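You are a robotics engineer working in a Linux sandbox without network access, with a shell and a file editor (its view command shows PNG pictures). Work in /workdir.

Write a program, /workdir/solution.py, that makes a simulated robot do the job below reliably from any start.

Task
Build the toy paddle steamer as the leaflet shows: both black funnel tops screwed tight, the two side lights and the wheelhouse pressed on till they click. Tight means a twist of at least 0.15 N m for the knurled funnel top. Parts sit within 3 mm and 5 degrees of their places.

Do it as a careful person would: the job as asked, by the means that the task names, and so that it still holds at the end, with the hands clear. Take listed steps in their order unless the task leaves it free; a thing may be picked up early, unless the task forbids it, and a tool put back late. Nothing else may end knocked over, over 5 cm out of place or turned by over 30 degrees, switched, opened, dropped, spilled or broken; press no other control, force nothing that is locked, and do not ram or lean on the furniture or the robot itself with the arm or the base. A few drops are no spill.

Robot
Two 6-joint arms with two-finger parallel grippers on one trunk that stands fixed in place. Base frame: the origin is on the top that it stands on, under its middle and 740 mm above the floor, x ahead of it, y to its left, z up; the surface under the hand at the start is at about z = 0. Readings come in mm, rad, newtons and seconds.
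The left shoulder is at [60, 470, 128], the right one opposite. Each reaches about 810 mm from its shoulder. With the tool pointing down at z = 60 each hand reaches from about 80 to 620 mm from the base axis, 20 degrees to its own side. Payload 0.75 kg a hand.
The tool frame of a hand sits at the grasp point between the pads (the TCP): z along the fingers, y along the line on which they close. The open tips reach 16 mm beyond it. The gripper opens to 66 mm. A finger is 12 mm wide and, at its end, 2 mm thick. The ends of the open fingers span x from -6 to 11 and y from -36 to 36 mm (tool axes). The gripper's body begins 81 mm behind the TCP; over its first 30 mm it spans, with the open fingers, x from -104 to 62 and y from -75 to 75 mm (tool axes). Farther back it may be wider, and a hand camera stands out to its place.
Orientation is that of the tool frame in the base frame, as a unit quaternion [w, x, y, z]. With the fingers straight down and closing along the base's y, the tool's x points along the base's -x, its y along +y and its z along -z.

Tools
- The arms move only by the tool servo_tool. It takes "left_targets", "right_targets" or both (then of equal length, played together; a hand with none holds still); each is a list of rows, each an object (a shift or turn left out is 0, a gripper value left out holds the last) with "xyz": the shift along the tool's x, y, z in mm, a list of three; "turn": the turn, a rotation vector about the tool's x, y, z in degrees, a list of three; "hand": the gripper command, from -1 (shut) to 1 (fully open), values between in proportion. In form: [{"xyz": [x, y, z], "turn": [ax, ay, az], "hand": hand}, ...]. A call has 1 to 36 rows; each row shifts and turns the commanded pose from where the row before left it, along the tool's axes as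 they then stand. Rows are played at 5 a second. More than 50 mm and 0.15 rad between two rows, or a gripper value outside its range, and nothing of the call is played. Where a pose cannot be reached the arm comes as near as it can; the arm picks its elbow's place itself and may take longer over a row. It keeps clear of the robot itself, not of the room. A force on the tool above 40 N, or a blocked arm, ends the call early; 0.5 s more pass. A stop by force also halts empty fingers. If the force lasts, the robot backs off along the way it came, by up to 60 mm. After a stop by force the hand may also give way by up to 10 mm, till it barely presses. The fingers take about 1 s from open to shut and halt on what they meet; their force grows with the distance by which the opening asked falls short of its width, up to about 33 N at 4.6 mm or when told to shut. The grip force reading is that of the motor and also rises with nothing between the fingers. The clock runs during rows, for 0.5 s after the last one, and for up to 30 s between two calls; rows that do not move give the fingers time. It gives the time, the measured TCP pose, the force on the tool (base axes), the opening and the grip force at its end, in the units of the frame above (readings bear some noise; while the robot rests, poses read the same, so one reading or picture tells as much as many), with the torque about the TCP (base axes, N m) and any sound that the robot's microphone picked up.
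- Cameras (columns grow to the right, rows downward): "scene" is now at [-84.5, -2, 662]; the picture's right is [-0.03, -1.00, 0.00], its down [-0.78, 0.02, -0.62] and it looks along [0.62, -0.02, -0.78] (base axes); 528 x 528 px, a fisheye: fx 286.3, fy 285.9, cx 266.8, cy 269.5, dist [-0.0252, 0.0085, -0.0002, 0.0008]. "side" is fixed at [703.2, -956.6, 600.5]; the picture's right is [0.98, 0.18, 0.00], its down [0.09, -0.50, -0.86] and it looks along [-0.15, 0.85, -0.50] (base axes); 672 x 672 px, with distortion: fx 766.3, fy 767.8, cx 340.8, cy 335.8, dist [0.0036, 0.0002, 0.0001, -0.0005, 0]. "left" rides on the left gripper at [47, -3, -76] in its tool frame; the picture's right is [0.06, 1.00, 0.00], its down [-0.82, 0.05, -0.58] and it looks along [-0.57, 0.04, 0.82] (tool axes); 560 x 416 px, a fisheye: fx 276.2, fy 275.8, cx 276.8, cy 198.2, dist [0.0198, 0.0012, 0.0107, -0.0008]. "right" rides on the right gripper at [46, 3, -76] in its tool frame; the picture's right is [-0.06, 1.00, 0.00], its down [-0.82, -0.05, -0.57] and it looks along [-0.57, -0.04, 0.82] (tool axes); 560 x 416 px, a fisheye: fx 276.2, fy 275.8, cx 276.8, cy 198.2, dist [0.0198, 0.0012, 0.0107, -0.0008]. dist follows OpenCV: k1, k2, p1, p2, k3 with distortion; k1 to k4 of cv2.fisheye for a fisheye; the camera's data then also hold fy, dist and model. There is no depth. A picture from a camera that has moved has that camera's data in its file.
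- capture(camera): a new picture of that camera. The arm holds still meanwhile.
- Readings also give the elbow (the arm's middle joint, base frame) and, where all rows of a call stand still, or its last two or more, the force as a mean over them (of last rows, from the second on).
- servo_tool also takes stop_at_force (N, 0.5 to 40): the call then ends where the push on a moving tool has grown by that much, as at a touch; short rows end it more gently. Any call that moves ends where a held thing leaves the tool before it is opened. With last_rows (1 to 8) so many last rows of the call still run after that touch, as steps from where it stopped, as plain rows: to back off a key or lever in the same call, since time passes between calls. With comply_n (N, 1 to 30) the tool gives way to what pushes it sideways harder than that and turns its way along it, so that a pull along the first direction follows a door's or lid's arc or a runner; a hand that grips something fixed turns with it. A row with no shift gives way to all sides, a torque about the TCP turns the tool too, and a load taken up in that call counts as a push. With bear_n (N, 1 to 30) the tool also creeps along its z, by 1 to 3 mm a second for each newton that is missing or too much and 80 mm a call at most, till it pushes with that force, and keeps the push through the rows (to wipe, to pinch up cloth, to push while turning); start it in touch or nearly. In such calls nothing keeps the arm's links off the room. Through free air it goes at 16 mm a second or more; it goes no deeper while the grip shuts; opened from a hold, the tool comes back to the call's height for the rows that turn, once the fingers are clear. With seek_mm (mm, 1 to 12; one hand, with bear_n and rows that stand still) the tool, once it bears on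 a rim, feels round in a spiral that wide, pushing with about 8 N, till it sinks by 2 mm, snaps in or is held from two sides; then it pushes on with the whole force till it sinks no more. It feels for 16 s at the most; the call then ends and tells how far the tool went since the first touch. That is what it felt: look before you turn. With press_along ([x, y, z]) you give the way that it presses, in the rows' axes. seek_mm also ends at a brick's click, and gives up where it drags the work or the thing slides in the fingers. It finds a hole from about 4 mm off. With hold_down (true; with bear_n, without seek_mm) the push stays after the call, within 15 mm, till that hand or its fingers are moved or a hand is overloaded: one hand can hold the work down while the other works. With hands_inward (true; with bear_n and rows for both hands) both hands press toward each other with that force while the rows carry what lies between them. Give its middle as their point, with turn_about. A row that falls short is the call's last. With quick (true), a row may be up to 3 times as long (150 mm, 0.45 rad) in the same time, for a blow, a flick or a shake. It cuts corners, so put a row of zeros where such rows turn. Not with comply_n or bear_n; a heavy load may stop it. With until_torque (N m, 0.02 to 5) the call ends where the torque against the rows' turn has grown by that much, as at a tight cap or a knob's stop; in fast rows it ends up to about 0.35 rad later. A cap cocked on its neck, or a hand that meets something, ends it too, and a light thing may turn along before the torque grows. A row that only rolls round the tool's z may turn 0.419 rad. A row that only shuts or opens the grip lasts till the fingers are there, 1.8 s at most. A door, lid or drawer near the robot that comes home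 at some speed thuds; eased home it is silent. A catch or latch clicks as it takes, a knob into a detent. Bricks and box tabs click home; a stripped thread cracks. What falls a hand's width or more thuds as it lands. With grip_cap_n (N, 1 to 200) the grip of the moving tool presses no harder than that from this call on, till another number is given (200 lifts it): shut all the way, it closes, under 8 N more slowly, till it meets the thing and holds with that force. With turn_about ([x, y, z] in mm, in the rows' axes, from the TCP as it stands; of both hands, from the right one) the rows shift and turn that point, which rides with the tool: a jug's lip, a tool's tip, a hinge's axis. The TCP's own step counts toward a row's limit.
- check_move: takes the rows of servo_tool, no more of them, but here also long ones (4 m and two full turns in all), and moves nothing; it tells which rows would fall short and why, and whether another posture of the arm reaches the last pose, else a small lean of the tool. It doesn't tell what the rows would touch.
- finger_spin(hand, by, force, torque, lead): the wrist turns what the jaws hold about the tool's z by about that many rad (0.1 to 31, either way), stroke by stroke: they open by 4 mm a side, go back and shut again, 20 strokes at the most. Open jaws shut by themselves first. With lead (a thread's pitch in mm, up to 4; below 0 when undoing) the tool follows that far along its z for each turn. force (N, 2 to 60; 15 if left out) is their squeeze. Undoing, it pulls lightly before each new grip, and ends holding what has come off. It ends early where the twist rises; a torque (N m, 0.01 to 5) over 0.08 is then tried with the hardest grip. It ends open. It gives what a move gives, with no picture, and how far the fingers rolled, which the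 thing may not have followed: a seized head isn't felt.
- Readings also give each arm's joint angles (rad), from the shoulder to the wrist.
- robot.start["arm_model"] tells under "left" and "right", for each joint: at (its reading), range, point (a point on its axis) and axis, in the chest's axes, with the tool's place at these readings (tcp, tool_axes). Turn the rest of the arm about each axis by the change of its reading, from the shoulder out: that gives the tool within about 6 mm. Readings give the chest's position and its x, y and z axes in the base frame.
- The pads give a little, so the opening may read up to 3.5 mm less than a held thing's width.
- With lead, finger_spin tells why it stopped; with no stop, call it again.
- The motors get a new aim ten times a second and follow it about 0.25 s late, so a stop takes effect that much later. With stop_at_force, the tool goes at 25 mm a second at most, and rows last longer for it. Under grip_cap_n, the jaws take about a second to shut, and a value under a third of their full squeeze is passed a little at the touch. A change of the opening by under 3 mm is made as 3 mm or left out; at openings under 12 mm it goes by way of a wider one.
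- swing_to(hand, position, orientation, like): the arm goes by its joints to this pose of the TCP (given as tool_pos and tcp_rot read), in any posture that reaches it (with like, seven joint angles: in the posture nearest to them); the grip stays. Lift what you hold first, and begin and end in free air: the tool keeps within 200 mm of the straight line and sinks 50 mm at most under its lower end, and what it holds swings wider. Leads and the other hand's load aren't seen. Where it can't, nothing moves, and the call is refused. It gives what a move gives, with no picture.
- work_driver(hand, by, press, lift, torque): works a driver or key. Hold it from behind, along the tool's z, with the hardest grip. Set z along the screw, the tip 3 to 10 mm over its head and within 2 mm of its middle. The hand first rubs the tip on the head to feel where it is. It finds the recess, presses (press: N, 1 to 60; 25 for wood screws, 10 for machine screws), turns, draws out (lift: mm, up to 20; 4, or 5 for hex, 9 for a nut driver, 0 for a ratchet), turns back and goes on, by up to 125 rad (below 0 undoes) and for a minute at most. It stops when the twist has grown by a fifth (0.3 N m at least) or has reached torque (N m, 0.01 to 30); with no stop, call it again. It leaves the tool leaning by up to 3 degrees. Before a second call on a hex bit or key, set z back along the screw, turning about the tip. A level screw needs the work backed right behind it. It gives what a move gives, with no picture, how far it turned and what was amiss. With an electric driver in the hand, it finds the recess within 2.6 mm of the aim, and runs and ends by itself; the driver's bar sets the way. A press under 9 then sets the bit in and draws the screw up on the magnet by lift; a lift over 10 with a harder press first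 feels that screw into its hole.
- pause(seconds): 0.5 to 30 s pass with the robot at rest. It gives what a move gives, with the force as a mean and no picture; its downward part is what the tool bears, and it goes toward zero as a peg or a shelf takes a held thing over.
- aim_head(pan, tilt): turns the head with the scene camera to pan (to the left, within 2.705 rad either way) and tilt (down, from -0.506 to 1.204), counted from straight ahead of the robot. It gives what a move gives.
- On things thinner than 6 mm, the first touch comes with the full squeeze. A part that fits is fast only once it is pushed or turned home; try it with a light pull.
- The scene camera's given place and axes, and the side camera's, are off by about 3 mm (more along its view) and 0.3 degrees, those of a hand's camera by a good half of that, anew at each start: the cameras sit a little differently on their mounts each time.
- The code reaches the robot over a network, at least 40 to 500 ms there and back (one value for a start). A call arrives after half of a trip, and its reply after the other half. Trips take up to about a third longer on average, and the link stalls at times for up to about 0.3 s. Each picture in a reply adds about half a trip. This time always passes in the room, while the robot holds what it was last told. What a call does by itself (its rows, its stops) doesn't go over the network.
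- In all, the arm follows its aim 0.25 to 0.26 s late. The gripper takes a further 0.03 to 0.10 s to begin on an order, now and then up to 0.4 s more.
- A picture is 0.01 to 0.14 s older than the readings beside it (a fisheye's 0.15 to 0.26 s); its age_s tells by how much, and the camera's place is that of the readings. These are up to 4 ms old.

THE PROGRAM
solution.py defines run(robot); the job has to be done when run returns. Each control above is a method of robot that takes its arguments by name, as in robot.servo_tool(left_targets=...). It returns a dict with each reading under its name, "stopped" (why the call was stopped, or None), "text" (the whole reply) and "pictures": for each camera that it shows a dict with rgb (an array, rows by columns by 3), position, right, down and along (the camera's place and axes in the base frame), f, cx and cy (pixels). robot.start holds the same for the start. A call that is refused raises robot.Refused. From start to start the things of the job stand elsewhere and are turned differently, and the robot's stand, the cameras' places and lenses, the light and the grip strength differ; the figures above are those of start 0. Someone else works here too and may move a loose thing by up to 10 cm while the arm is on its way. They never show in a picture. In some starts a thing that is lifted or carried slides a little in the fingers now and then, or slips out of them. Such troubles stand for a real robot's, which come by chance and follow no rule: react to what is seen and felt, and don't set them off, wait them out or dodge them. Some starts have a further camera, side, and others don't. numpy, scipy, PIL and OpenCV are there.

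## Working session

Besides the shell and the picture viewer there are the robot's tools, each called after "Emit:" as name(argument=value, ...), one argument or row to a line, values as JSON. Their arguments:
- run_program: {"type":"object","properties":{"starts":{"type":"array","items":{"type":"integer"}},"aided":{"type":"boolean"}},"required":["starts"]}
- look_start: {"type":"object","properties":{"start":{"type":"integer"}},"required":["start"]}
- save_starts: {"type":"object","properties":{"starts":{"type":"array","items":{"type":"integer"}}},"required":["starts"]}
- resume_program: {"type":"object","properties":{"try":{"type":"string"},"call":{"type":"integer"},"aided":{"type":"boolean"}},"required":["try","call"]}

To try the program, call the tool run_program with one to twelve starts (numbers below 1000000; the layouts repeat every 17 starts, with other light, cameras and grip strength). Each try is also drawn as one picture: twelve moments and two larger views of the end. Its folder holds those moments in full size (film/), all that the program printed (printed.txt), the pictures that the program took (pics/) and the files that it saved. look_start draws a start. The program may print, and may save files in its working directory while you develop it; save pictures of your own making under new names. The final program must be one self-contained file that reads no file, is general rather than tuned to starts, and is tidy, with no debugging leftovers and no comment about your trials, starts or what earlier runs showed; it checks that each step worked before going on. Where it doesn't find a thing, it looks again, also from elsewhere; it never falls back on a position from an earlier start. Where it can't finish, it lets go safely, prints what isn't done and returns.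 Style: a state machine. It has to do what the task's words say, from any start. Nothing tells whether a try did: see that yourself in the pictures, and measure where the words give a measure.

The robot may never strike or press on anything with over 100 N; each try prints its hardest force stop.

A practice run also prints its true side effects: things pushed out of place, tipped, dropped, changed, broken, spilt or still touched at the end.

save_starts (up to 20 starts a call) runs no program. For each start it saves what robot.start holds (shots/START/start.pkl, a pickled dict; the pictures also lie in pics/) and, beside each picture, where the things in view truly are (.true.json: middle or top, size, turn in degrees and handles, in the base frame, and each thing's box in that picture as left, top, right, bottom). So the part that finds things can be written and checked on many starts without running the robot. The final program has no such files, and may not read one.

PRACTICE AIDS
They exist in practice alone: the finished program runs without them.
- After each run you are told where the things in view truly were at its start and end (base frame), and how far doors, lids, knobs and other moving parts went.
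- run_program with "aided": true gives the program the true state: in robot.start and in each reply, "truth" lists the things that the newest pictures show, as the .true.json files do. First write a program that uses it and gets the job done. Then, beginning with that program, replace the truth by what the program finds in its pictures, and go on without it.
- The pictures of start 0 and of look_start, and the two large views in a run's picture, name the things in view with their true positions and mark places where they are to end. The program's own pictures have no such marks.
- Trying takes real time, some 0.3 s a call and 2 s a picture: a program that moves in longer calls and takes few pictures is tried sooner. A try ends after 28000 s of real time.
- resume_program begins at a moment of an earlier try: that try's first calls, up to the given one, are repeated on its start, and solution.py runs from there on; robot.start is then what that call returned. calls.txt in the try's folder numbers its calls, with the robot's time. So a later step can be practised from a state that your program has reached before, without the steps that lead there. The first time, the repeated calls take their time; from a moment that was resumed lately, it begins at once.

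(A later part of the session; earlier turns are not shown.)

```bash
cd /workdir; ls; wc -l src/*; cat src/m_job.py
```

```text
old
pics
runs
shots
solution.py
src
start0
w
   118 src/a_math.py
   125 src/b_colour.py
   208 src/c_shape.py
    87 src/d_edges.py
   189 src/e_parts.py
   104 src/f_belief.py
   165 src/g_arm.py
   337 src/h_see.py
    82 src/i_world.py
   232 src/j_plan.py
   129 src/k_harbour.py
   176 src/l_drive.py
   473 src/m_job.py
  2425 total


# ---------------------------------------------------------------------------
# The job: a state machine whose states are methods, each returning the next
# ---------------------------------------------------------------------------

HEAD_AIMS = [(0, 0.85), (0.45, 0.8), (-0.45, 0.8), (0, 1.1)]
MOST_TRIES, MOST_STROKES, MOST_SETBACKS, MOST_LENIENCE = 10, 9, 40, 0.12
PITCH, STROKE, AXLE = 2.0, 2.6, np.array([0, 0, 10.0])
PECKS = [(0, 0), (0, 0), (1, 0), (-1, 0), (0, 0.8), (0, -0.8), (2, 0), (-2, 0), (0, 0)]


class Job:
    def __init__(self, robot):
        self.robot = robot
        self.world = World(robot.start)
        self.planner = Planner(self.world)
        self.drives = {arm: Drive(robot, self.world, arm) for arm in self.world.arms}
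        self.todo = list(STEPS)
        self.tries = self.tows = self.strokes = self.setbacks = 0
        self.carry = self.course = None
        self.eyes = []

    def run(self, state):
        while state:
            try:
                state = state()
            except Setback:
                state = self.recover

    @property
    def step(self):
        return self.todo[0]

    @property
    def part(self):
        return self.world.things[self.step.part]

    @property
    def arm(self):
        return self.carry.arm

    @property
    def drive(self):
        return self.drives[self.arm]

    # Moving and looking

    def go(self, arm, goal, opening=None):
        """Takes an arm to a posture, after parking the other one."""
        if goal is not PARKED:
            self.park(self.world.other(arm))
        path = self.planner.path(arm, goal, max(arm.width, opening or 0))
        if path is None:
            raise NoPath("no free path")
        self.drives[arm].travel(path, opening)

    def park(self, arm):
        if norm(arm.q - PARKED) > 0.2:
            self.go(arm, PARKED)

    def go_to(self, arm, T, opening=None):
        self.go(arm, arm.angles(T), opening)

    def look(self, arm):
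        self.drives[arm].call("pause", seconds=0.5)
        view = self.world.view(arm.name, self.robot.capture(camera=arm.name)["pictures"][arm.name])
        view.take_stock(arm)
        return view

    def look_at(self, point, distance):
        """Looks at a point with an empty hand, from somewhere else than the last times."""
        arm, T = self.planner.viewpoint(point, distance, self.eyes)
        if arm is None:
            return None
        self.eyes.append((T @ arm.camera.local)[:3, 3])
        try:
            self.go_to(arm, T, FULL_OPENING)
        except NoPath:
            return None
        return self.look(arm)

    def look_around(self):
        """Parks the arms, and looks from the head for the hull and the furniture."""
        world = self.world
        wanted = [thing for thing in world.things.values() if thing.kind in FURNITURE + (HULL,)]
        for arm in world.arms:
            self.park(arm)
        drive = self.drives[world.arms[0]]
        for pan, tilt in HEAD_AIMS:
            drive.call("aim_head", pan=pan, tilt=tilt)
            drive.call("pause", seconds=0.5)
            view = world.view("scene", self.robot.capture(camera="scene")["pictures"]["scene"])
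            view.follow_all(wanted)
            world.hull.found = view.saw(world.hull)
            view.discover(wanted)
            if not world.hull.found and world.hull.pose()[:3, 3].any():
                view.hunt(world.hull)
            if all(thing.found for thing in wanted):
                break

    def search(self, wanted):
        """Looks over the table, nearest first to where the things should be, till they are all found."""
        world = self.world
        x, y = grid(np.arange(230, 680, 110), np.arange(-680, 681, 170))
        spots = np.c_[x, y, np.full(len(x), 10.0)]
        spots = spots[gaps([thing.placed() for thing in world.known() if thing.kind in (EASEL, BIN)], spots, 0) > 15]
        visited = np.zeros((0, 3))
        for _ in range(40):
            missing = [thing for thing in wanted if not thing.found]
            if not missing:
                break
            missing[0].lenience = min(missing[0].lenience + 0.015, MOST_LENIENCE)
            likely = world.likely_place(missing[0])
            choices = np.vstack([likely, spots])
            visits = (np.linalg.norm(choices[:, None] - visited, axis=2) < 50).sum(1)
            visited = np.vstack([visited, choices[(np.linalg.norm(choices - likely, axis=1) + 90 * visits ** 2).argmin()]])
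            self.look_at(visited[-1], 170 + 0.8 * missing[0].kind.shape.radius)

    # States

    def survey(self):
        """Lifts the hands aside, and finds everything on the table."""
        for arm, drive in self.drives.items():
            path = densely([arm.q, arm.q + 0.3 * LIFT, PARKED + 0.15 * LIFT, PARKED], 45)[1:]
            drive.travel(np.minimum(path, HIGHEST), FULL_OPENING)
            drive.fix_aim()
        self.look_around()
        if not self.world.things["easel"].found:
            return self.finish
        self.search([thing for thing in self.world.things.values() if thing.kind not in FURNITURE])
        return self.choose

    def choose(self):
        """Takes up the leaflet's next step, moving the hull first if it lies badly."""
        world = self.world
        if not self.todo or self.tries >= MOST_TRIES:
            return self.finish
        self.tries += 1
        self.planner.restless = np.clip(self.tries - 3, 0, 3)
        self.part.lenience = min(0.04 * (self.tries - 1), MOST_LENIENCE)
        if not world.hull.found:
            self.look_around()
        self.search([world.hull, self.part])
        if not (world.hull.found and self.part.found):
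            return self.finish
        if self.tows < 3:
            self.course = Harbour(world).course(self.todo)
            if self.course is not None:
                return self.tow
        return self.inspect

    def tow(self):
        """Carries the hull along its course, just off the table."""
        hull = self.world.hull
        self.tows += 1
        carry, course = Harbour(self.world).towing(self.planner, self.course)
        if carry is None:
            return self.inspect
        self.carry, self.tries = carry, self.tries - 1
        arm, drive = self.arm, self.drive
        self.grasp()
        hold = inverse(arm.tool.pose()) @ hull.pose()
        hull.put(arm.tool, hold, sigmas(1, 0.01))
        tools = course @ inverse(hold)
        try:
            drive.slide(raised(arm.tool.pose(), TOWING_HEIGHT), 4)
            drive.settle(raised(tools[0], TOWING_HEIGHT), 2, tries=2)
            drive.travel(densely([arm.q, *arm.angles(raised(tools[1:], TOWING_HEIGHT))], 14)[1:])
            drive.settle(raised(tools[-1], 6), 2, tries=2)
        finally:
            lowered = raised(arm.tool.pose(), -2 - hull.pose()[2, 3])
            hull.put(None, station_poses(station(hull.pose())), sigmas((6, 6, 0.3), (0.003, 0.003, 0.1)))
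            drive.slide(lowered, 3, free=False)
        self.let_go()
        self.look(arm)
        return self.choose

    def inspect(self):
        """Has a good look at the part, and plans how to carry it."""
        part = self.part
        view = self.look_at(apply(part.pose(), part.kind.shape.centre), 120 + 0.7 * part.kind.shape.radius)
        if view and part.found:
            view.reconsider(part)
        if not (view and view.saw(part)):
            part.found = part.found and self.tries % 3 != 0
            return self.choose
        self.carry = self.planner.carry(self.step)
        return self.take if self.carry else self.choose

    def grasp(self):
        """Closes the hand on the thing to be carried, if it is still where it was."""
        arm, drive, carry, thing = self.arm, self.drive, self.carry, self.carry.thing
        planned = thing.pose() @ carry.grip
        self.go_to(arm, backed(planned, thing.kind.hover), FULL_OPENING)
        seen = self.look(arm).saw(thing)
        twist = difference(thing.pose() @ carry.grip, planned)
        if not seen or norm(twist[:3]) > 12 or norm(twist[3:]) > 0.2:
            raise Setback("the thing is not where it was")
        target = thing.pose() @ carry.grip
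        drive.slide(backed(target, 18), opening=opened(carry.width, SPARE_TO_TAKE))
        drive.settle(backed(target, 18), 1.5)
        drive.slide(target, 5)
        drive.settle(target, 0.9, tries=4)
        if drive.miss(target, TIP) > 3.5:
            raise Setback("the hand does not get to the thing")
        drive.fingers(0)
        if abs(arm.width + 1.5 - carry.width) > 4.5:
            raise Setback("the fingers did not close on the thing")

    def take(self):
        """Picks the part up."""
        arm, part = self.arm, self.part
        rise = self.planner.rise(part)
        self.grasp()
        if part.rides_on(self.world.hull):
            return self.wind_back
        hold = inverse(arm.tool.pose()) @ part.pose()
        pinch = apply(hold @ self.carry.grip, TIP)
        part.put(arm.tool, pose((0, -pinch[1], 0)) @ hold, sigmas((1, 0.4, 1), 0.025))
        arm.held = part
        self.drive.slide(raised(arm.tool.pose(), rise))
        self.check_hold(1)
        return self.insert if self.carry.stop is None else self.set_down

    def bring(self, goals, rise, care=0):
        """Carries the held part to hang over one of its goals, and returns that goal's pose and tilt."""
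        arm = self.arm
        for goal, tilt in self.planner.placings(arm, goals, rise, care):
            with suppress(NoPath):
                self.go_to(arm, raised(goal @ tilt, rise) @ inverse(arm.held.local))
                return goal, tilt
        raise Setback("the part cannot be placed with this grip")

    def check_hold(self, doubt):
        """Looks at the held part, which may have slid down or swung round in the fingers."""
        arm, part = self.arm, self.arm.held
        if arm.width < self.carry.width - 6:
            raise Setback("the part has left the fingers")
        part.loosen(doubt * sigmas((0.3, 0.1, 0.3), (0.005, 0.03, 0.005)))
        part.loosen(doubt * sigmas((0, 0, 0.6), 0), arm.tool.pose()[:3, :3].T)
        return self.look(arm)

    def let_go(self):
        arm = self.arm
        self.drive.fingers(opened(arm.width + 1.5, SPARE_TO_LEAVE))
        arm.held = None
        self.drive.slide(backed(arm.tool.pose(), self.carry.thing.kind.hover), 7)

    def set_down(self):
        """Sets the part down on the table, to take it again with a better grip."""
        arm, part = self.arm, self.part
        stops = [(stop, 2 * RESTAGING_COST) for stop in self.planner.stops(part)]
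        stops += [(self.carry.stop, 0)] * (self.carry.stop is not None)
        goal, tilt = self.bring([(stop, tilt, cost + extra) for stop, cost in stops
                                 for tilt, extra in part.kind.landings(stop)], 25)
        self.check_hold(1)
        tool = goal @ tilt @ inverse(part.local)
        self.drive.slide(raised(tool, 5))
        self.drive.settle(raised(tool, 5), 1.5, tries=2)
        self.drive.slide(raised(tool, -1.5), 3, free=False)
        part.put(None, goal, resting_sigmas(part.kind, goal, 3))
        self.let_go()
        self.look(arm)
        return self.choose

    def insert(self):
        """Lowers the part to its seat; where it lands on a rim, it is lifted and tried a little to one side."""
        drive, step = self.drive, self.step
        seat = self.world.seat(step)
        goals = [(raised(seat, drop), UPRIGHT, drop / 8) for drop in sorted({0, step.drop / 2, step.drop})]
        goal, _ = self.bring(goals, step.slide + 14, step.care)
        self.drop = goal[2, 3] - seat[2, 3]
        self.fit = inverse(seat) @ raised(goal, -self.drop)
        end = step.slide - 3 if step.fastening else self.drop
        rim = step.slide
        for number, peck in enumerate(PECKS):
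            self.line_up(rim, peck, 0.3 if number else 1)
            if self.lower(rim, end):
                return {PRESSED: self.press, SCREWED: self.start_thread}.get(step.fastening, self.release)
            rim = min(self.height(), step.slide)
            drive.slide(raised(self.arm.tool.pose(), rim + 6 - self.height()), free=False)
        raise Setback("the part does not go in")

    def tool_at(self, height):
        """The tool's pose with the held part so far above its seat."""
        return raised(self.world.seat(self.step) @ self.fit, height) @ inverse(self.part.local)

    def height(self):
        return self.part.pose()[2, 3] - self.world.seat(self.step)[2, 3]

    def find_boat(self):
        """Swings a large part aside for a look at the boat that it hides."""
        over = self.tool_at(self.step.slide + 14)
        self.drive.slide(over)
        self.drive.slide(self.planner.peek(self.arm, over), 12)
        seen = self.look(self.arm).saw(self.world.hull)
        self.drive.slide(over, 12)
        return seen

    def line_up(self, rim, peck, doubt):
        """Looks and corrects, till the part hangs just over the rim that it has to pass.

        A peck shifts it along the line of sight, where the camera tells least, and across it.
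        """
        drive, hull, hidden = self.drive, self.world.hull, self.part.kind.large
        seen = hidden and (rim < self.step.slide - 6 or self.find_boat())
        for _ in range(4):
            seen = self.check_hold(doubt).saw(hull) or hidden and seen
            foot, doubt = self.part.local[:3, 3], 0.3
            if not seen or drive.miss(self.tool_at(self.height()), foot) > 25:
                raise Setback("the boat is not where it was")
            if drive.miss(self.tool_at(rim + 6), foot) < 2.5:
                break
            drive.settle(self.tool_at(max(rim + 6, self.height() - 15)), 1.5, foot, 2)
            drive.settle(self.tool_at(rim + 6), 1.5, foot, 3)
        sight = heading((self.part.pose() - self.arm.camera.pose())[:3, 3])
        target = pose(apply(turn(2, sight), (*peck, 0))) @ self.tool_at(rim + 2.5)
        drive.slide(target)
        drive.settle(target, 0.5, foot)
        if drive.miss(target, foot) > 3:
            raise Setback("the hand does not get to the seat")

    def lower(self, rim, end):
        """Follows the part down to a height; False if it sticks on the way."""
        drive = self.drive
        home = end + np.clip((self.step.slide - end) / 3, 1.5, 3)
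        wanted = max(rim - 5, end - 1.5)
        drive.slide(raised(self.arm.tool.pose(), wanted - self.height()), 3, free=False)
        while True:
            if self.height() > max(wanted + 3, end + 1.5):
                drive.push(self.part.pose()[:3, 3], 5)
            if self.height() > max(wanted + 3, home):
                return False
            if self.height() < home:
                return True
            wanted = max(end - 1.5, self.height() - np.clip(10 * drive.give(), 6, 20))
            drive.slide(self.tool_at(wanted), 5, free=False)

    def press(self):
        """Presses the part on, harder and harder, till it clicks."""
        drive = self.drive
        drive.heard = ""
        for force in (6, 11, 16, 20, 24, 28, 32, 35):
            drive.push(self.part.pose()[:3, 3], force)
            clicked = "snap" in drive.heard or "click" in drive.heard
            if clicked or norm((self.part.pose() - self.world.seat(self.step))[:2, 3]) > 5:
                break
        drive.push(self.part.pose()[:3, 3], 1)
        if not clicked:
            raise Setback("the part does not click")
        return self.release

    def start_thread(self):
        """Gives the top its first turn; from then on it is a part of the boat."""
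        arm, drive, part = self.arm, self.drive, self.part
        drive.push(part.pose()[:3, 3], 5)
        drive.roll(np.clip(STROKE - arm.q[5], 0.1, 1))
        part.put(self.world.hull, raised(self.step.seat, self.height()), sigmas((0.3, 0.3, 1), 0.003))
        arm.held = None
        return self.wind_back

    def wind_back(self):
        """Opens the fingers, rolls back, and takes the top lightly about its middle."""
        arm, drive, part, hull = self.arm, self.drive, self.part, self.world.hull
        self.strokes += 1
        if self.strokes % MOST_STROKES == 0:
            raise Setback("the top does not get tight")
        drive.push(part.pose()[:3, 3], 0)
        drive.fingers(opened(self.carry.width, SPARE_TO_TAKE))
        drive.roll(-STROKE - 0.1 - arm.q[5])
        drive.roll(0.1)
        hull.loosen(sigmas((1.5, 1.5, 0), (0, 0, 0.02)))
        part.loosen(sigmas((0, 0, 0.7), 0))
        view = self.look(arm)
        target = pose(part.pose()[:3, 3] + 16 * UP) @ turn(2, heading(-arm.tool.pose()[:3, 0])) @ DOWN
        if not (view.saw(part) or view.saw(hull)) or drive.miss(target, AXLE) > 6:
            raise Setback("the top is not between the fingers")
        drive.settle(target, 0.7, AXLE, 4)
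        drive.fingers(0, LIGHT_GRIP)
        return self.screw

    def screw(self):
        """Turns the top down by one stroke, in short pieces near its seat, where the light grip slips."""
        arm, drive, part = self.arm, self.drive, self.part
        drive.push(part.pose()[:3, 3], 3)
        while arm.q[5] < STROKE - 0.2:
            angle = np.clip(min(2 * np.pi * (self.height() - 1.2) / PITCH, STROKE - arm.q[5]), 0.25, 1.3)
            if abs(arm.width + 1 - self.carry.width) > 3:
                raise Setback("the fingers are not on the top")
            if drive.roll(angle) > SNUG_TWIST:
                return self.tighten
            part.local = raised(part.local, -PITCH * angle / (2 * np.pi))
        return self.wind_back

    def tighten(self):
        """Grips the top hard, leans on it so that the boat stays put, and turns it till the twist is enough."""
        drive = self.drive
        drive.fingers(0)
        drive.push(self.part.pose()[:3, 3], 10)
        for _ in range(12):
            twist = drive.roll(0.025)
            if twist > TIGHT_TWIST:
                break
        if twist < TIGHT_TWIST:
            return self.wind_back
        drive.push(self.part.pose()[:3, 3], 0)
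        if self.height() > 2.5:
            raise Setback("the top binds above its seat")
        return self.release

    def release(self):
        """Lets go of the part at its seat."""
        step = self.step
        self.part.put(self.world.things[step.base], step.seat @ self.fit,
                      sigmas(0.3, 0.003) if step.fastening else sigmas((1, 1, 3), 0.025))
        self.world.hull.loosen(sigmas((2, 2, 0), (0, 0, 0.02)))
        self.let_go()
        return self.verify

    def verify(self):
        """Looks whether the part sits right; if it does not, it counts as a loose thing again."""
        world, part, step = self.world, self.part, self.step
        view = self.look(self.arm)
        for _ in range(3):
            if step.fastening or view and view.saw(part) and view.saw(world.hull) and world.seated(step):
                part.put(part.parent, step.seat @ self.fit, sigmas((0.4, 0.4, 0.3), 0.004))
                self.todo.pop(0)
                self.tries = self.tows = self.strokes = 0
                self.eyes = []
                return self.choose
            part.loosen(sigmas((1, 1, 3), 0.03))
            view = self.look_at(apply(part.pose(), part.kind.shape.centre), 110 + 0.5 * part.kind.shape.radius)
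        part.put(None, part.pose(), sigmas(2, 0.03))
        part.found = bool(view and view.saw(part))
        return self.choose

    def recover(self):
        """Gets the hand clear after a setback; a part that it still holds is tried again, or else set down."""
        self.setbacks += 1
        if self.setbacks > MOST_SETBACKS:
            return self.finish
        if self.carry is None:
            return self.choose
        world, arm, part = self.world, self.arm, self.arm.held
        if part and arm.width < self.carry.width - 6:
            part.put(None, part.pose(), 0)
            part.found, arm.held = False, None
        if arm.held is None:
            if arm.width < FULL_OPENING - 1:
                self.let_go()
            return self.choose
        self.tries += 1
        self.drive.slide(raised(arm.tool.pose(), self.planner.rise(part)), 5)
        if not self.look(arm).saw(world.hull):
            self.look_around()
        return self.insert if self.carry.stop is None and self.tries % 3 and world.hull.found else self.set_down

    def finish(self):
        """Sets down what is still held, takes the hands away, and tells what is left undone."""
        if self.carry and self.arm.held:
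            with suppress(Setback):
                self.set_down()
        for arm in self.world.arms:
            with suppress(Setback):
                self.park(arm)
        if self.todo:
            print("Not done:", ", ".join(step.part for step in self.todo))


def run(robot):
    job = Job(robot)
    job.run(job.survey)
```

```bash
cd /workdir; cat src/l_drive.py; cat w/build.py; cat w/xskip.py
```

```text
# ---------------------------------------------------------------------------
# Moving an arm whose joints sag and stick
# ---------------------------------------------------------------------------

MOST_ROWS = 36
LIGHT_GRIP, FULL_GRIP = 16, 200
SNUG_TWIST, TIGHT_TWIST = 0.09, 0.22


class Setback(Exception):
    """Something did not go as planned; the job takes stock and tries again."""


class NoPath(Setback):
    pass


def play(q):
    """How far each joint may stay behind its aim before it moves; more where it bears more."""
    reach = np.linalg.norm(chain(q)[6][..., :2, 3], axis=-1)
    return (np.multiply.outer(np.maximum(reach - 300, 0), [0, 0.0275, 0.013, 0, 0, 0]) + [5.7, 6, 4.5, 1.5, 1.5, 2.5]) / 1000


def sag(q):
    """How far the aim has to lead the joints for the arm's own weight."""
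    return play(q) * [0, -1, -1, 0, 0, 0] + [0, -0.007, -0.0045, 0, 0.001, 0]


def rows_through(aims):
    """Rows for servo_tool that lead through joint angles, split where they would be too long."""
    poses = chain(aims)[6]
    rows = []
    for k, move in enumerate(inverse(poses[:-1]) @ poses[1:]):
        count = 1 + int(max(norm(move[:3, 3]) / 47, norm(rotvec(move[:3, :3])) / 0.14))
        part = chain(np.linspace(aims[k], aims[k + 1], count + 1))[6]
        rows += [{"xyz": T[:3, 3].tolist(), "turn": np.degrees(rotvec(T[:3, :3])).tolist()}
                 for T in inverse(part[:-1]) @ part[1:]]
    return rows


class Drive:
    """Commands one arm. A joint follows its aim with a bias, and with some play on each change of direction."""

    def __init__(self, robot, world, arm):
        self.robot, self.world, self.arm = robot, world, arm
        self.aim, self.bias, self.edge = arm.q, np.zeros(6), np.zeros(6)
        self.heard, self.drags = "", []

    def call(self, control, **arguments):
        try:
            reply = getattr(self.robot, control)(**arguments)
        except self.robot.Refused as refusal:
            raise Setback(str(refusal))
        for arm in self.world.arms:
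            arm.note(reply)
        self.heard += str(reply.get("heard", ""))
        return reply

    def servo(self, rows, **options):
        """Plays rows; the aim is lost where they are stopped or fall short."""
        for first in range(0, len(rows), MOST_ROWS):
            reply = self.call("servo_tool", **{self.arm.name + "_targets": rows[first:first + MOST_ROWS]}, **options)
            if reply["stopped"] or "out of reach" in reply["text"]:
                self.fix_aim()
                if reply["stopped"] or len(rows) > 4:
                    raise Setback(reply["stopped"] or "out of reach")
        return reply

    def command(self, aims, opening=None, **options):
        rows = rows_through(np.vstack([self.aim, aims]))
        if opening is not None:
            rows[0]["hand"] = 2 * float(opening) / FULL_OPENING - 1
        self.aim = aims[-1]
        self.servo(rows, **options)

    def fingers(self, opening, force=FULL_GRIP):
        self.servo([{"hand": 2 * float(opening) / FULL_OPENING - 1}], grip_cap_n=force)

    def roll(self, angle):
        """Rolls the hand about its own axis, and tells by how much the twist exceeds that of free turning."""
        count = 1 + int(abs(angle) / 0.35)
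        self.aim = self.aim + np.r_[np.zeros(5), angle]
        self.edge[5] = np.sign(angle)
        reply = self.servo([{"turn": [0, 0, float(np.degrees(angle / count))]}] * count)
        twist = -np.dot(reply[self.arm.name + "_torque"], self.arm.tool.pose()[:3, 2])
        excess = twist - np.median(self.drags or twist)
        if angle > 0 and excess < SNUG_TWIST:
            self.drags.append(twist)
        return excess

    def lead(self, q):
        return q + sag(q) + self.bias + self.edge * play(q)

    def learn_bias(self, gain):
        error = self.aim - self.lead(self.arm.q)
        if np.abs(error).max() > 0.07:
            self.fix_aim()
        else:
            self.bias = np.clip(self.bias + gain * error, -0.045, 0.045)

    def fix_aim(self):
        """Sets the arm's aim outright, to stay where it is; rows only ever shift the aim."""
        self.aim, self.edge = self.arm.q, np.zeros(6)
        aim = self.lead(self.arm.q)
        T = self.arm.shoulder @ chain(aim)[6]
        x, y, z, w = Rotation.from_matrix(T[:3, :3]).as_quat().tolist()
        with suppress(Setback):
            self.call("swing_to", hand=self.arm.name, position=T[:3, 3].tolist(), orientation=[w, x, y, z],
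                      like=self.arm.readings)
            self.aim = aim

    def travel(self, path, opening=None):
        """Goes through free air along postures, one for each row."""
        moves = np.diff(np.vstack([self.arm.q, path]), axis=0)
        edges = np.clip(moves / 0.02, -0.7, 0.7)
        self.edge = edges[-1]
        self.command(path + sag(path) + self.bias + edges * play(path), opening)
        self.learn_bias(0.3)

    def slide(self, T, pace=8.0, opening=None, free=True, **options):
        """Moves the tool in a straight line to a pose, by so many mm a row, as far as the arm reaches."""
        arm = self.arm
        start = arm.tool.pose()
        twist = difference(T, start)
        shares = np.linspace(0, 1, 2 + int(max(norm(twist[:3]), 100 * norm(twist[3:])) / pace))[1:]
        path = arm.angles(nudged(start, np.outer(shares, twist)))
        able = (arm.leeway(path) > min(arm.leeway(arm.q), 0) - 0.05) & (np.abs(path - arm.q).max(1) < 1.5)
        path = path[np.logical_and.accumulate(able)] if able[0] else arm.q[None]
        change = path[-1] - arm.q
        self.edge = np.where(np.abs(change) > 0.2 * play(arm.q), np.sign(change), self.edge)
        self.command(self.lead(path), opening, **options)
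        if free:
            self.learn_bias(0.5)

    def miss(self, T, point):
        """How far a point that rides with the tool is from its place at a pose; sideways counts most."""
        now = self.arm.tool.pose()
        off = apply(T, point) - apply(now, point)
        return max(norm(off[:2]), abs(off[2]) / 3, 35 * norm(difference(T, now)[3:]))

    def settle(self, T, tolerance, point=TIP, tries=6):
        """Corrects the tool's pose till it is within a tolerance; the wrist alone makes the finest moves."""
        arm = self.arm
        for attempt in range(tries):
            if self.miss(T, point) < tolerance * (1 + 0.12 * attempt):
                break
            now = arm.tool.pose()
            off = apply(T, point) - apply(now, point)
            wrist = self.jacobian(apply(now, point))[:, 3:5]
            turns = np.linalg.solve(wrist[:2].T @ wrist[:2] + 400 * np.eye(2), wrist[:2].T @ off[:2])
            twist = wrist @ turns
            rest = max(norm(off[:2] - twist[:2]), abs(off[2] - twist[2]) / 3,
                       35 * norm(difference(T, now)[3:] - twist[3:]))
            if rest < 0.85 * tolerance:
                self.command((self.aim + np.r_[0, 0, 0, turns, 0])[None])
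            else:
                self.slide(T)

    def jacobian(self, point):
        """How each joint moves a point that rides with the tool."""
        arm = self.arm
        frames = [pose(-point) @ arm.base.local @ T for T in chain(arm.q + arm.joints.offset)]
        return joint_twists(frames)

    def give(self):
        """By how many mm the tool yields to one newton from below."""
        return (self.jacobian(self.arm.tool.pose()[:3, 3])[2] ** 2 / STIFFNESS).sum()

    def push(self, point, force, rows=2):
        """Leans straight down on a point of whatever the hand touches, by aiming each joint past its place."""
        q = self.arm.q
        strain = -force * self.jacobian(point)[2] / STIFFNESS
        self.edge = np.where(np.abs(strain) > 0.2 * play(q), np.sign(strain), 0)
        self.command(np.linspace(self.aim, self.lead(q) + strain, rows + 1)[1:])
import glob,sys,base64
src=''.join(open(f).read() for f in sorted(glob.glob('/workdir/src/[a-z]_*.py')))
import os,pickle
def when(a):
    n=int(os.path.basename(a)[1:5]);f=open(os.path.dirname(a)+'/calls.pkl','rb');t=0
    while True:
        try: c=pickle.load(f)
        except EOFError: return t
        if c[0]>n: return t
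        t=float(c[3].get('t',t))
args=sys.argv[1:]
if 'final' not in args:
    src+=open('/workdir/w/dev.py').read()
    for a in args:
        if a.endswith('.pkl'): src+='\nRESUME = {**(RESUME or {}), %r: %r}\n'%(when(a),base64.b64encode(open(a,'rb').read()).decode())
        elif a.endswith('.py'): src+='\n'+open(a).read()
        else: src+='\ndef dev_stop(job, name):\n    return %s\n'%a
compile(src,'solution.py','exec');open('/workdir/solution.py','w').write(src);print(len(src.split('\n')),'lines')
def dev_stop(job, name):
    if name == "choose" and job.tries >= 5 and job.todo:
        dlog("SKIP", job.step.part); print("skip", job.step.part); job.todo.pop(0); job.tries = job.tows = 0
    return job.setbacks >= 9 or DEV["t"] > 2200
```

```bash
cd /workdir; cat src/j_plan.py src/i_world.py
```

```text
# ---------------------------------------------------------------------------
# Planning: postures, paths, grips and places to set things down
# ---------------------------------------------------------------------------

HAND_RADII = BALLS[:, 3] + np.interp(-BALLS[:, 2], (-5, 80), (0, 4))
BODY_RADII = np.r_[HAND_RADII, LINK_RADII]
PARKED = solve(pose((300, 0, 110)) @ DOWN)
LIFT, DRAW_IN = np.array([0, -1, 0, 0, 1, 0]), np.array([0, -1, 1, 0, 0, 0])
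ASCENTS, DETOURS = (0, 35, 70, 110, 160), np.array([(0, 0), (0.15, 0), (0, 0.35), (0.2, 0.5), (0.4, 0.8)])
SPARE_TO_TAKE, SPARE_TO_LEAVE = 10.0, 8.0
WORST_COST, RESTAGING_COST = 9.0, 3.5


def opened(width, spare):
    return np.minimum(width + spare, FULL_OPENING)


def awkwardness(arm, q, care=0):
    """How little the arm likes these postures; infinite where it cannot take them.

    Work that needs care is best done upright, with no load on the soft roll joint of the forearm.
    """
    lean = np.arccos(np.clip(-chain(q + arm.joints.offset)[6][..., 2, 2], -1, 1))
    cost = ((np.maximum(0.8 - q[..., 2], 0) / 0.25) ** 2 + (0.6 + care) * q[..., 3] ** 2 + (q[..., 5] / 3) ** 2
            + (np.maximum(0.7 - q[..., 4], 0) / 0.3) ** 2 + (np.maximum(q[..., 4] - 1.9, 0) / 0.15) ** 2
            + (np.maximum(np.abs(q[..., 5]) - 2.6, 0) / 0.2) ** 2 + (1.8 + care / 2) * lean ** 2)
    return np.where(arm.leeway(q) > 0, cost, np.inf)


def crowding(gap):
    """The cost of the gaps that the balls of a hand leave; they may graze, but not cut in."""
    graze = np.maximum(0.8 - gap.min(-1), 0)
    return np.where(graze < 2, np.minimum(0.25 * np.exp(-np.maximum(gap, 0) / 2.5).sum(-1), 4) + 3 * graze, np.inf)


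def densely(corners, spacing=7.0):
    """Postures along straight lines between the corners, about so many mm apart."""
    legs = [np.linspace(a, b, 2 + int(norm((b - a) * (600, 600, 400, 250, 250, 120)) / spacing))[1:]
            for a, b in zip(corners, corners[1:])]
    return np.vstack([corners[0]] + legs)


def ascent(arm, q, height):
    """Postures that raise the tool straight up, and lean it outward where the arm would not reach."""
    T = arm.frames(q)[2]
    axis = unit(np.cross(T[:3, 3] - arm.shoulder[:3, 3], UP))
    heights, leans = np.meshgrid(np.linspace(0, height, 1 + int(np.ceil(height / 15))), np.arange(0, 1, 0.02), indexing="ij")
    options = arm.angles(nudged(T, np.concatenate([heights[..., None] * UP, leans[..., None] * axis], -1)))
    able = options[..., 2] > min(0.7, q[2]) - 0.01
    postures = options[np.arange(len(options)), able.argmax(1)]
    return np.vstack([q, postures[(arm.leeway(postures) > 0) & able.any(1)]])


class Carry:
    """How to take a thing, and where to set it down on the way if it cannot go straight to its seat."""

    def __init__(self, arm, thing, costs, onward, stop=None):
        total = costs + onward
        same, number = np.unravel_index(total.argmin(), total.shape)
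        self.arm, self.thing, self.stop, self.cost = arm, thing, stop, total.min()
        self.grip, self.width = thing.kind.same[same] @ thing.kind.grips[number], thing.kind.widths[number]


class Planner:
    """Chooses the cheapest moves; when restless, as after a failure, it blurs the costs to find others."""

    def __init__(self, world):
        self.world = world
        self.restless, self.random = 0, np.random.default_rng(0)

    def balls(self, arm, q, opening):
        return np.concatenate([apply(arm.frames(q)[2], hand_centres(opening)), arm.link_centres(q)], -2)

    def gaps(self, centres, radii, placed, most=12.0):
        return np.minimum(gaps(placed, centres, radii, most), centres[..., 2] - radii)

    def rate(self, arm, stages, widths, spare, placed, care=0):
        """The cost of each of many moves through the stages; they grip at the first, and look from the last."""
        q = arm.angles(np.array(stages))
        cost = awkwardness(arm, q, care).max(0)
        able = cost < WORST_COST
        q, widths = q[:, able], np.broadcast_to(widths, cost.shape)[able]
        centres = np.concatenate([self.balls(arm, q, opened(widths, spare)), self.balls(arm, q[:1], widths)])
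        cost[able] += crowding(self.gaps(centres, BODY_RADII, placed).min(0))
        sight = apply(stages[-1][able], np.linspace(arm.mount[:3, 3], TIP, 10)[:-1])
        cost[able] += 0.2 * (12 - np.maximum(gaps(placed, sight, 0, 12.0).min(-1), 0))
        return np.where(able, cost + self.restless * self.random.random(cost.shape) ** 0.3, np.inf)

    def rate_visits(self, arm, thing, tools, widths, spare, rise, care):
        """The cost of backing off from each tool pose, and of rising from it."""
        stages = [tools, backed(tools, 20), backed(tools, thing.kind.hover), raised(tools, rise / 2), raised(tools, rise)]
        return self.rate(arm, stages, widths, spare, self.world.placed(thing), care)

    def grip_costs(self, arm, thing, T, spare, rise, care=0, tilt=np.eye(4)):
        """The costs of a thing's grips when it is at a pose, for each of its poses that look the same."""
        kind = thing.kind
        own = gaps([(kind.shape, np.eye(4))], apply(kind.grips, hand_centres(opened(kind.widths, spare))), HAND_RADII)
        tools = (T @ kind.same @ tilt)[:, None] @ kind.grips
        costs = self.rate_visits(arm, thing, tools, kind.widths, spare, rise, care)
        return costs + np.where(own.min(1) > 1, kind.dislikes / 2, np.inf)

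    def rise(self, thing):
        """How far a thing has to be lifted to be clear of whatever it lies in."""
        heights = np.arange(0, 150, 5.0)
        points = apply(raised(thing.pose(), heights), thing.kind.probes)
        near = gaps(self.world.placed(thing), points, 0).min(1) < 9
        return max(25.0, heights[near].max(initial=0) + 5)

    def seat_costs(self, arm, step):
        """The least cost of seating a step's part, for each of its grips."""
        thing, seat = self.world.things[step.part], self.world.seat(step)
        costs = np.min([self.grip_costs(arm, thing, raised(seat, drop), SPARE_TO_LEAVE, step.slide + 12 - drop, step.care).min(0)
                        + drop / 8 for drop in {0, step.drop / 2, step.drop}], 0)
        return np.where((thing.kind.grips[:, 2, 2] < -0.999) | (step.fastening != SCREWED), costs, np.inf)

    def stops(self, thing):
        """Poses in which a thing could be set down for a new grip: near either arm, and between them."""
        x, y = grid(np.arange(330, 620, 20), np.arange(-700, 701, 20))
        reach = np.array([np.hypot(x - arm.shoulder[0, 3], y - arm.shoulder[1, 3]) for arm in self.world.arms])
        way = np.hypot(x - thing.pose()[0, 3], y - thing.pose()[1, 3])
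        found = []
        for rest in thing.kind.rests:
            for yaw in [0] if thing.kind.round and rest[2, 2] > 0.5 else rad(np.arange(0, 360, 45)):
                poses = pose(np.c_[x, y, 0 * x]) @ turn(2, yaw) @ rest
                probes = thing.kind.probes[::1 + len(thing.kind.probes) // 25]
                room = gaps(self.world.placed(thing), apply(poses, probes), 0, 60.0).min(1)
                for unhandy in (*np.abs(reach - 400), reach.max(0)):
                    cost = np.where(room > 20, 0.3 * unhandy + 0.05 * way - room, np.inf)
                    found += [poses[cost.argmin()]] * bool(cost.min() < np.inf)
        return found

    def carry(self, step):
        """The first leg of the cheapest way to bring a step's part to its seat; None if there is none."""
        arms, thing = self.world.arms, self.world.things[step.part]
        here = [self.grip_costs(arm, thing, thing.pose(), SPARE_TO_TAKE, self.rise(thing)) for arm in arms]
        seat = np.array([self.seat_costs(arm, step) for arm in arms])
        options = [Carry(arm, thing, here[n], seat[n]) for n, arm in enumerate(arms)]
        stands_alone = thing.kind != MAST and thing.parent is None
        if min(option.cost for option in options) > RESTAGING_COST + 1 and seat.min() < np.inf and stands_alone:
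            stops = self.stops(thing)
            leaving = np.array([[np.min([self.grip_costs(arm, thing, stop, SPARE_TO_LEAVE, 25, 0, tilt).min(0) + cost
                                         for tilt, cost in thing.kind.landings(stop)], 0) for arm in arms] for stop in stops])
            taking = np.array([[self.grip_costs(arm, thing, stop, SPARE_TO_TAKE, 25).min(0) for arm in arms] for stop in stops])
            onward = (taking + seat).min((1, 2))
            onward = np.minimum(onward, ((taking[:, None] + leaving).min((2, 3)) + onward).min(1) + RESTAGING_COST)
            options += [Carry(arm, thing, here[n], leaving[k, n] + onward[k] + RESTAGING_COST, stop)
                        for k, stop in enumerate(stops) for n, arm in enumerate(arms)]
        best = min(options, key=lambda option: option.cost)
        return best if best.cost < np.inf else None

    def placings(self, arm, goals, rise, care):
        """Of goals for the held thing, each a pose, a tilt from it and a cost, the few that suit the hand best."""
        thing = arm.held
        options = [(T @ same, tilt, cost) for T, tilt, cost in goals for same in thing.kind.same]
        poses, tilts, costs = map(np.array, zip(*options))
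        costs = costs + self.rate_visits(arm, thing, poses @ tilts @ inverse(thing.local), arm.width, SPARE_TO_LEAVE, rise, care)
        return [(poses[k], tilts[k]) for k in np.argsort(costs)[:6] if costs[k] < np.inf]

    def viewpoint(self, point, distance, tried=(), arms=None):
        """An arm and a tool pose for a clear look at a point, unlike the camera places already tried."""
        best = np.inf, None, None
        placed = self.world.placed()
        for arm in arms or self.world.arms:
            swing, lean, far = grid(rad(np.arange(-60, 61, 20)), rad(np.arange(0, 56, 9)), distance * np.array([1, 1.3]))
            azimuth = heading(point - arm.shoulder[:3, 3]) + swing
            tools = backed(pose(point) @ turn(2, azimuth) @ turn(1, -lean) @ DOWN, far)
            q = arm.angles(tools)
            eyes = (tools @ arm.camera.local)[:, :3, 3]
            cost = awkwardness(arm, q) + far / distance
            cost += np.where(self.gaps(self.balls(arm, q, FULL_OPENING), BODY_RADII, placed, 25.0).min(1) > 20, 0, np.inf)
            for eye in tried:
                cost += 4 * np.exp(-(np.linalg.norm(eyes - eye, axis=1) / 70) ** 2)
            for k in np.flatnonzero(cost < np.inf):
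                sight = point - eyes[k]
                cost[k] += 3 * (Hits(placed, eyes[k], unit(sight)[None]).depth[0] < norm(sight) - 40)
            if cost.min() < best[0]:
                best = cost.min(), arm, tools[cost.argmin()]
        return best[1:]

    def peek(self, arm, over):
        """A tool pose near one over the boat, from which the held part hides less of the boat."""
        world, thing = self.world, arm.held
        shift, spin = grid(np.arange(-80, 81, 20.0), np.arange(-0.9, 1, 0.3))
        twists = np.c_[np.outer(shift, world.hull.pose()[:3, 1]), np.outer(spin, UP)]
        stages = [nudged(over, share * twists) for share in (0.5, 1)]
        placed = world.placed(thing)
        cost = 0.3 * self.rate(arm, stages, arm.width, 0, placed) + np.abs(shift) / 150 + np.abs(spin) / 3
        room = gaps(placed, apply(np.array(stages) @ thing.local, thing.kind.probes), 0).min((0, 2))
        points = apply(inverse(stages[-1] @ arm.mount) @ world.hull.pose(), HULL.probes)
        rays = unit(points).reshape(-1, 3)
        near = [(shape, inverse(arm.camera.pose()) @ T) for shape, T in [thing.placed()] + arm.placed()[3:]]
        shown = (Hits(near, np.zeros(3), rays).body < 0) & (rays[:, 2] > 0.7) & (np.abs(rays[:, 1]) < 0.62)
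        worth = (shown.reshape(len(shift), -1) / (points ** 2).sum(2)).sum(1)
        return stages[-1][np.where(room > 6, cost - np.log(worth + 1e-6), np.inf).argmin()]

    def path(self, arm, goal, opening):
        """Postures, one for each row, that take an arm and its load to a goal; slow where it is tight."""
        world = self.world
        load = [arm.held] if arm.held else []
        placed = world.placed(*load) + world.other(arm).placed()
        floor = 40 if world.things["mast"].found else 100
        radii = np.r_[BODY_RADII, np.full(sum(len(thing.kind.probes) for thing in load), 2.0)]
        lowest = np.where(radii > 30, 0, radii + floor)
        best = -np.inf, None
        for up, down, detour in sorted(zip(*grid(ASCENTS, ASCENTS, range(len(DETOURS)))), key=lambda k: np.dot(k, (1, 1, 60))):
            up, down = (densely(ascent(arm, q, height)) for q, height in ((arm.q, up), (goal, down)))
            aside = np.clip(np.array([up[-1], down[-1]]) + DETOURS[detour] @ [LIFT, DRAW_IN], LOWEST - 0.05, HIGHEST)
            q = np.vstack([up, densely([up[-1], *aside, down[-1]]), down[::-1]])
            tools = arm.frames(q)[2]
            centres = np.concatenate([self.balls(arm, q, opening)]
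                                     + [apply(tools @ thing.local, thing.kind.probes) for thing in load], 1)
            clear = gaps(placed, centres, radii, 60.0).min(1)
            gap = np.minimum(clear, (centres[..., 2] - lowest).min(1))
            steps = np.linalg.norm(np.diff(centres, axis=0), axis=2).max(1)
            way = np.r_[0, np.cumsum(steps)]
            needed = np.minimum(18, np.minimum(gap[0] + 0.15 * way, gap[-1] + 0.15 * (way[-1] - way)) - 2.5)
            upright = np.r_[:len(up), -len(down):0]
            needed[upright] = np.minimum(needed[upright], 4)
            margin = (gap - needed).min()
            if margin > best[0] and clear.min() > min(3, clear[0], clear[-1]) - 2.5:
                best = margin, q, tools, steps / (9 + 0.6 * np.maximum(gap[1:], 0))
            if best[0] >= 0:
                break
        if best[0] < -12:
            return None
        _, q, tools, rows = best
        turns = np.linalg.norm(rotvec(tools[1:, :3, :3] @ np.swapaxes(tools[:-1, :3, :3], 1, 2)), axis=1)
        clock = np.r_[0, np.cumsum(np.maximum(rows, turns / 0.125) + 1e-6)]
        ticks = np.linspace(0, clock[-1], 2 + int(clock[-1]))[1:]
        return np.array([np.interp(ticks, clock, angles) for angles in q.T]).T


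# ---------------------------------------------------------------------------
# The world as the robot knows it
# ---------------------------------------------------------------------------

class World:
    def __init__(self, start):
        self.belief = Belief()
        self.arms = [Arm(self.belief, name, start) for name in ("left", "right")]
        self.head = Frame(self.belief, sigma=sigmas(3.5, 0.006))
        self.things = {name: Thing(self.belief, name, kind) for name, kind in THINGS.items()}
        self.hull = self.things["hull"]
        self.gains = {}

    def other(self, arm):
        return self.arms[self.arms[0] is arm]

    def known(self, *left_out):
        return [thing for thing in self.things.values()
                if thing.found and thing not in left_out and (self.hull.found or not thing.rides_on(self.hull))]

    def family(self, thing):
        """A thing and all that rides on it."""
        return [thing] + [other for other in self.things.values() if other.found and other.rides_on(thing)]

    def body(self, thing):
        return [(member.kind.shape, inverse(thing.pose()) @ member.pose()) for member in self.family(thing)]

    def placed(self, *left_out):
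        return [thing.placed() for thing in self.known(*left_out)]

    def seat(self, step):
        """Where a step's part belongs, even if the part that carries it is not on the boat yet."""
        base = self.things[step.base]
        if base is self.hull or base.rides_on(self.hull):
            return base.pose() @ step.seat
        return self.seat(next(earlier for earlier in STEPS if earlier.part == step.base)) @ step.seat

    def seated(self, step):
        """Whether a step's part is where it belongs."""
        thing, seat = self.things[step.part], self.seat(step)
        twists = [difference(thing.pose(), seat @ same) for same in thing.kind.same]
        axis = min(between(thing.pose()[:3, 2], (seat @ same)[:3, 2]) for same in thing.kind.same)
        return norm(twists[0][:3]) < 2.5 and axis < 0.07 and min(norm(twist[3:]) for twist in twists) < 0.16

    def likely_place(self, thing):
        """Where a thing was last, or else the middle of the tray for things of its size."""
        if thing.pose()[:3, 3].any():
            return np.r_[apply(thing.pose(), thing.kind.shape.centre)[:2], 15]
        tray = self.things["big tray" if thing.kind.large or thing.kind in (BOILER, WHEEL) else "small tray"]
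        return np.r_[tray.pose()[:2, 3], 15] if tray.found and thing is not self.hull else np.array([500.0, 0, 15])

    def arm_shapes(self):
        return [pair for arm in self.arms for pair in arm.placed()]

    def floor(self, place):
        """The height of the table, tray or boat on which something at this place would lie."""
        trays = [thing.placed() for thing in self.known() if thing.kind in TRAYS]
        boat = [thing.placed() for thing in self.known() if thing in self.family(self.hull)]
        rays = unit(np.array([(x, y, -1000.0) for x in (-7, 0, 7) for y in (-7, 0, 7)]))
        tray, boat = (1000 - np.minimum(Hits(below, np.r_[place[:2], 1000], rays).depth, 1000) for below in (trays, boat))
        return np.median(np.maximum(np.minimum(tray, TRAY_FLOOR), boat))

    def view(self, name, data):
        """Takes in a picture from the head's camera or a hand's."""
        picture = Picture(data)
        arm = next((arm for arm in self.arms if arm.name == name), None)
        if arm:
            arm.note_pose(picture.read_pose @ inverse(arm.mount))
            camera = arm.camera
        else:
            camera = self.head
            camera.put(None, picture.read_pose, sigmas(3.5, 0.006))
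        gain, weight = self.gains.get(name, (np.ones(3), 0))
        new_gain, new_weight = picture.cast(camera.pose(), gain)
        self.gains[name] = gain + (new_gain - gain) * new_weight / (weight + new_weight), min(weight + new_weight, 8)
        picture.balance(self.gains[name][0])
        view = View(self, camera, picture)
        if arm and not arm.calibrated and arm.width > FULL_OPENING - 0.5:
            view.calibrate(arm)
        return view
```

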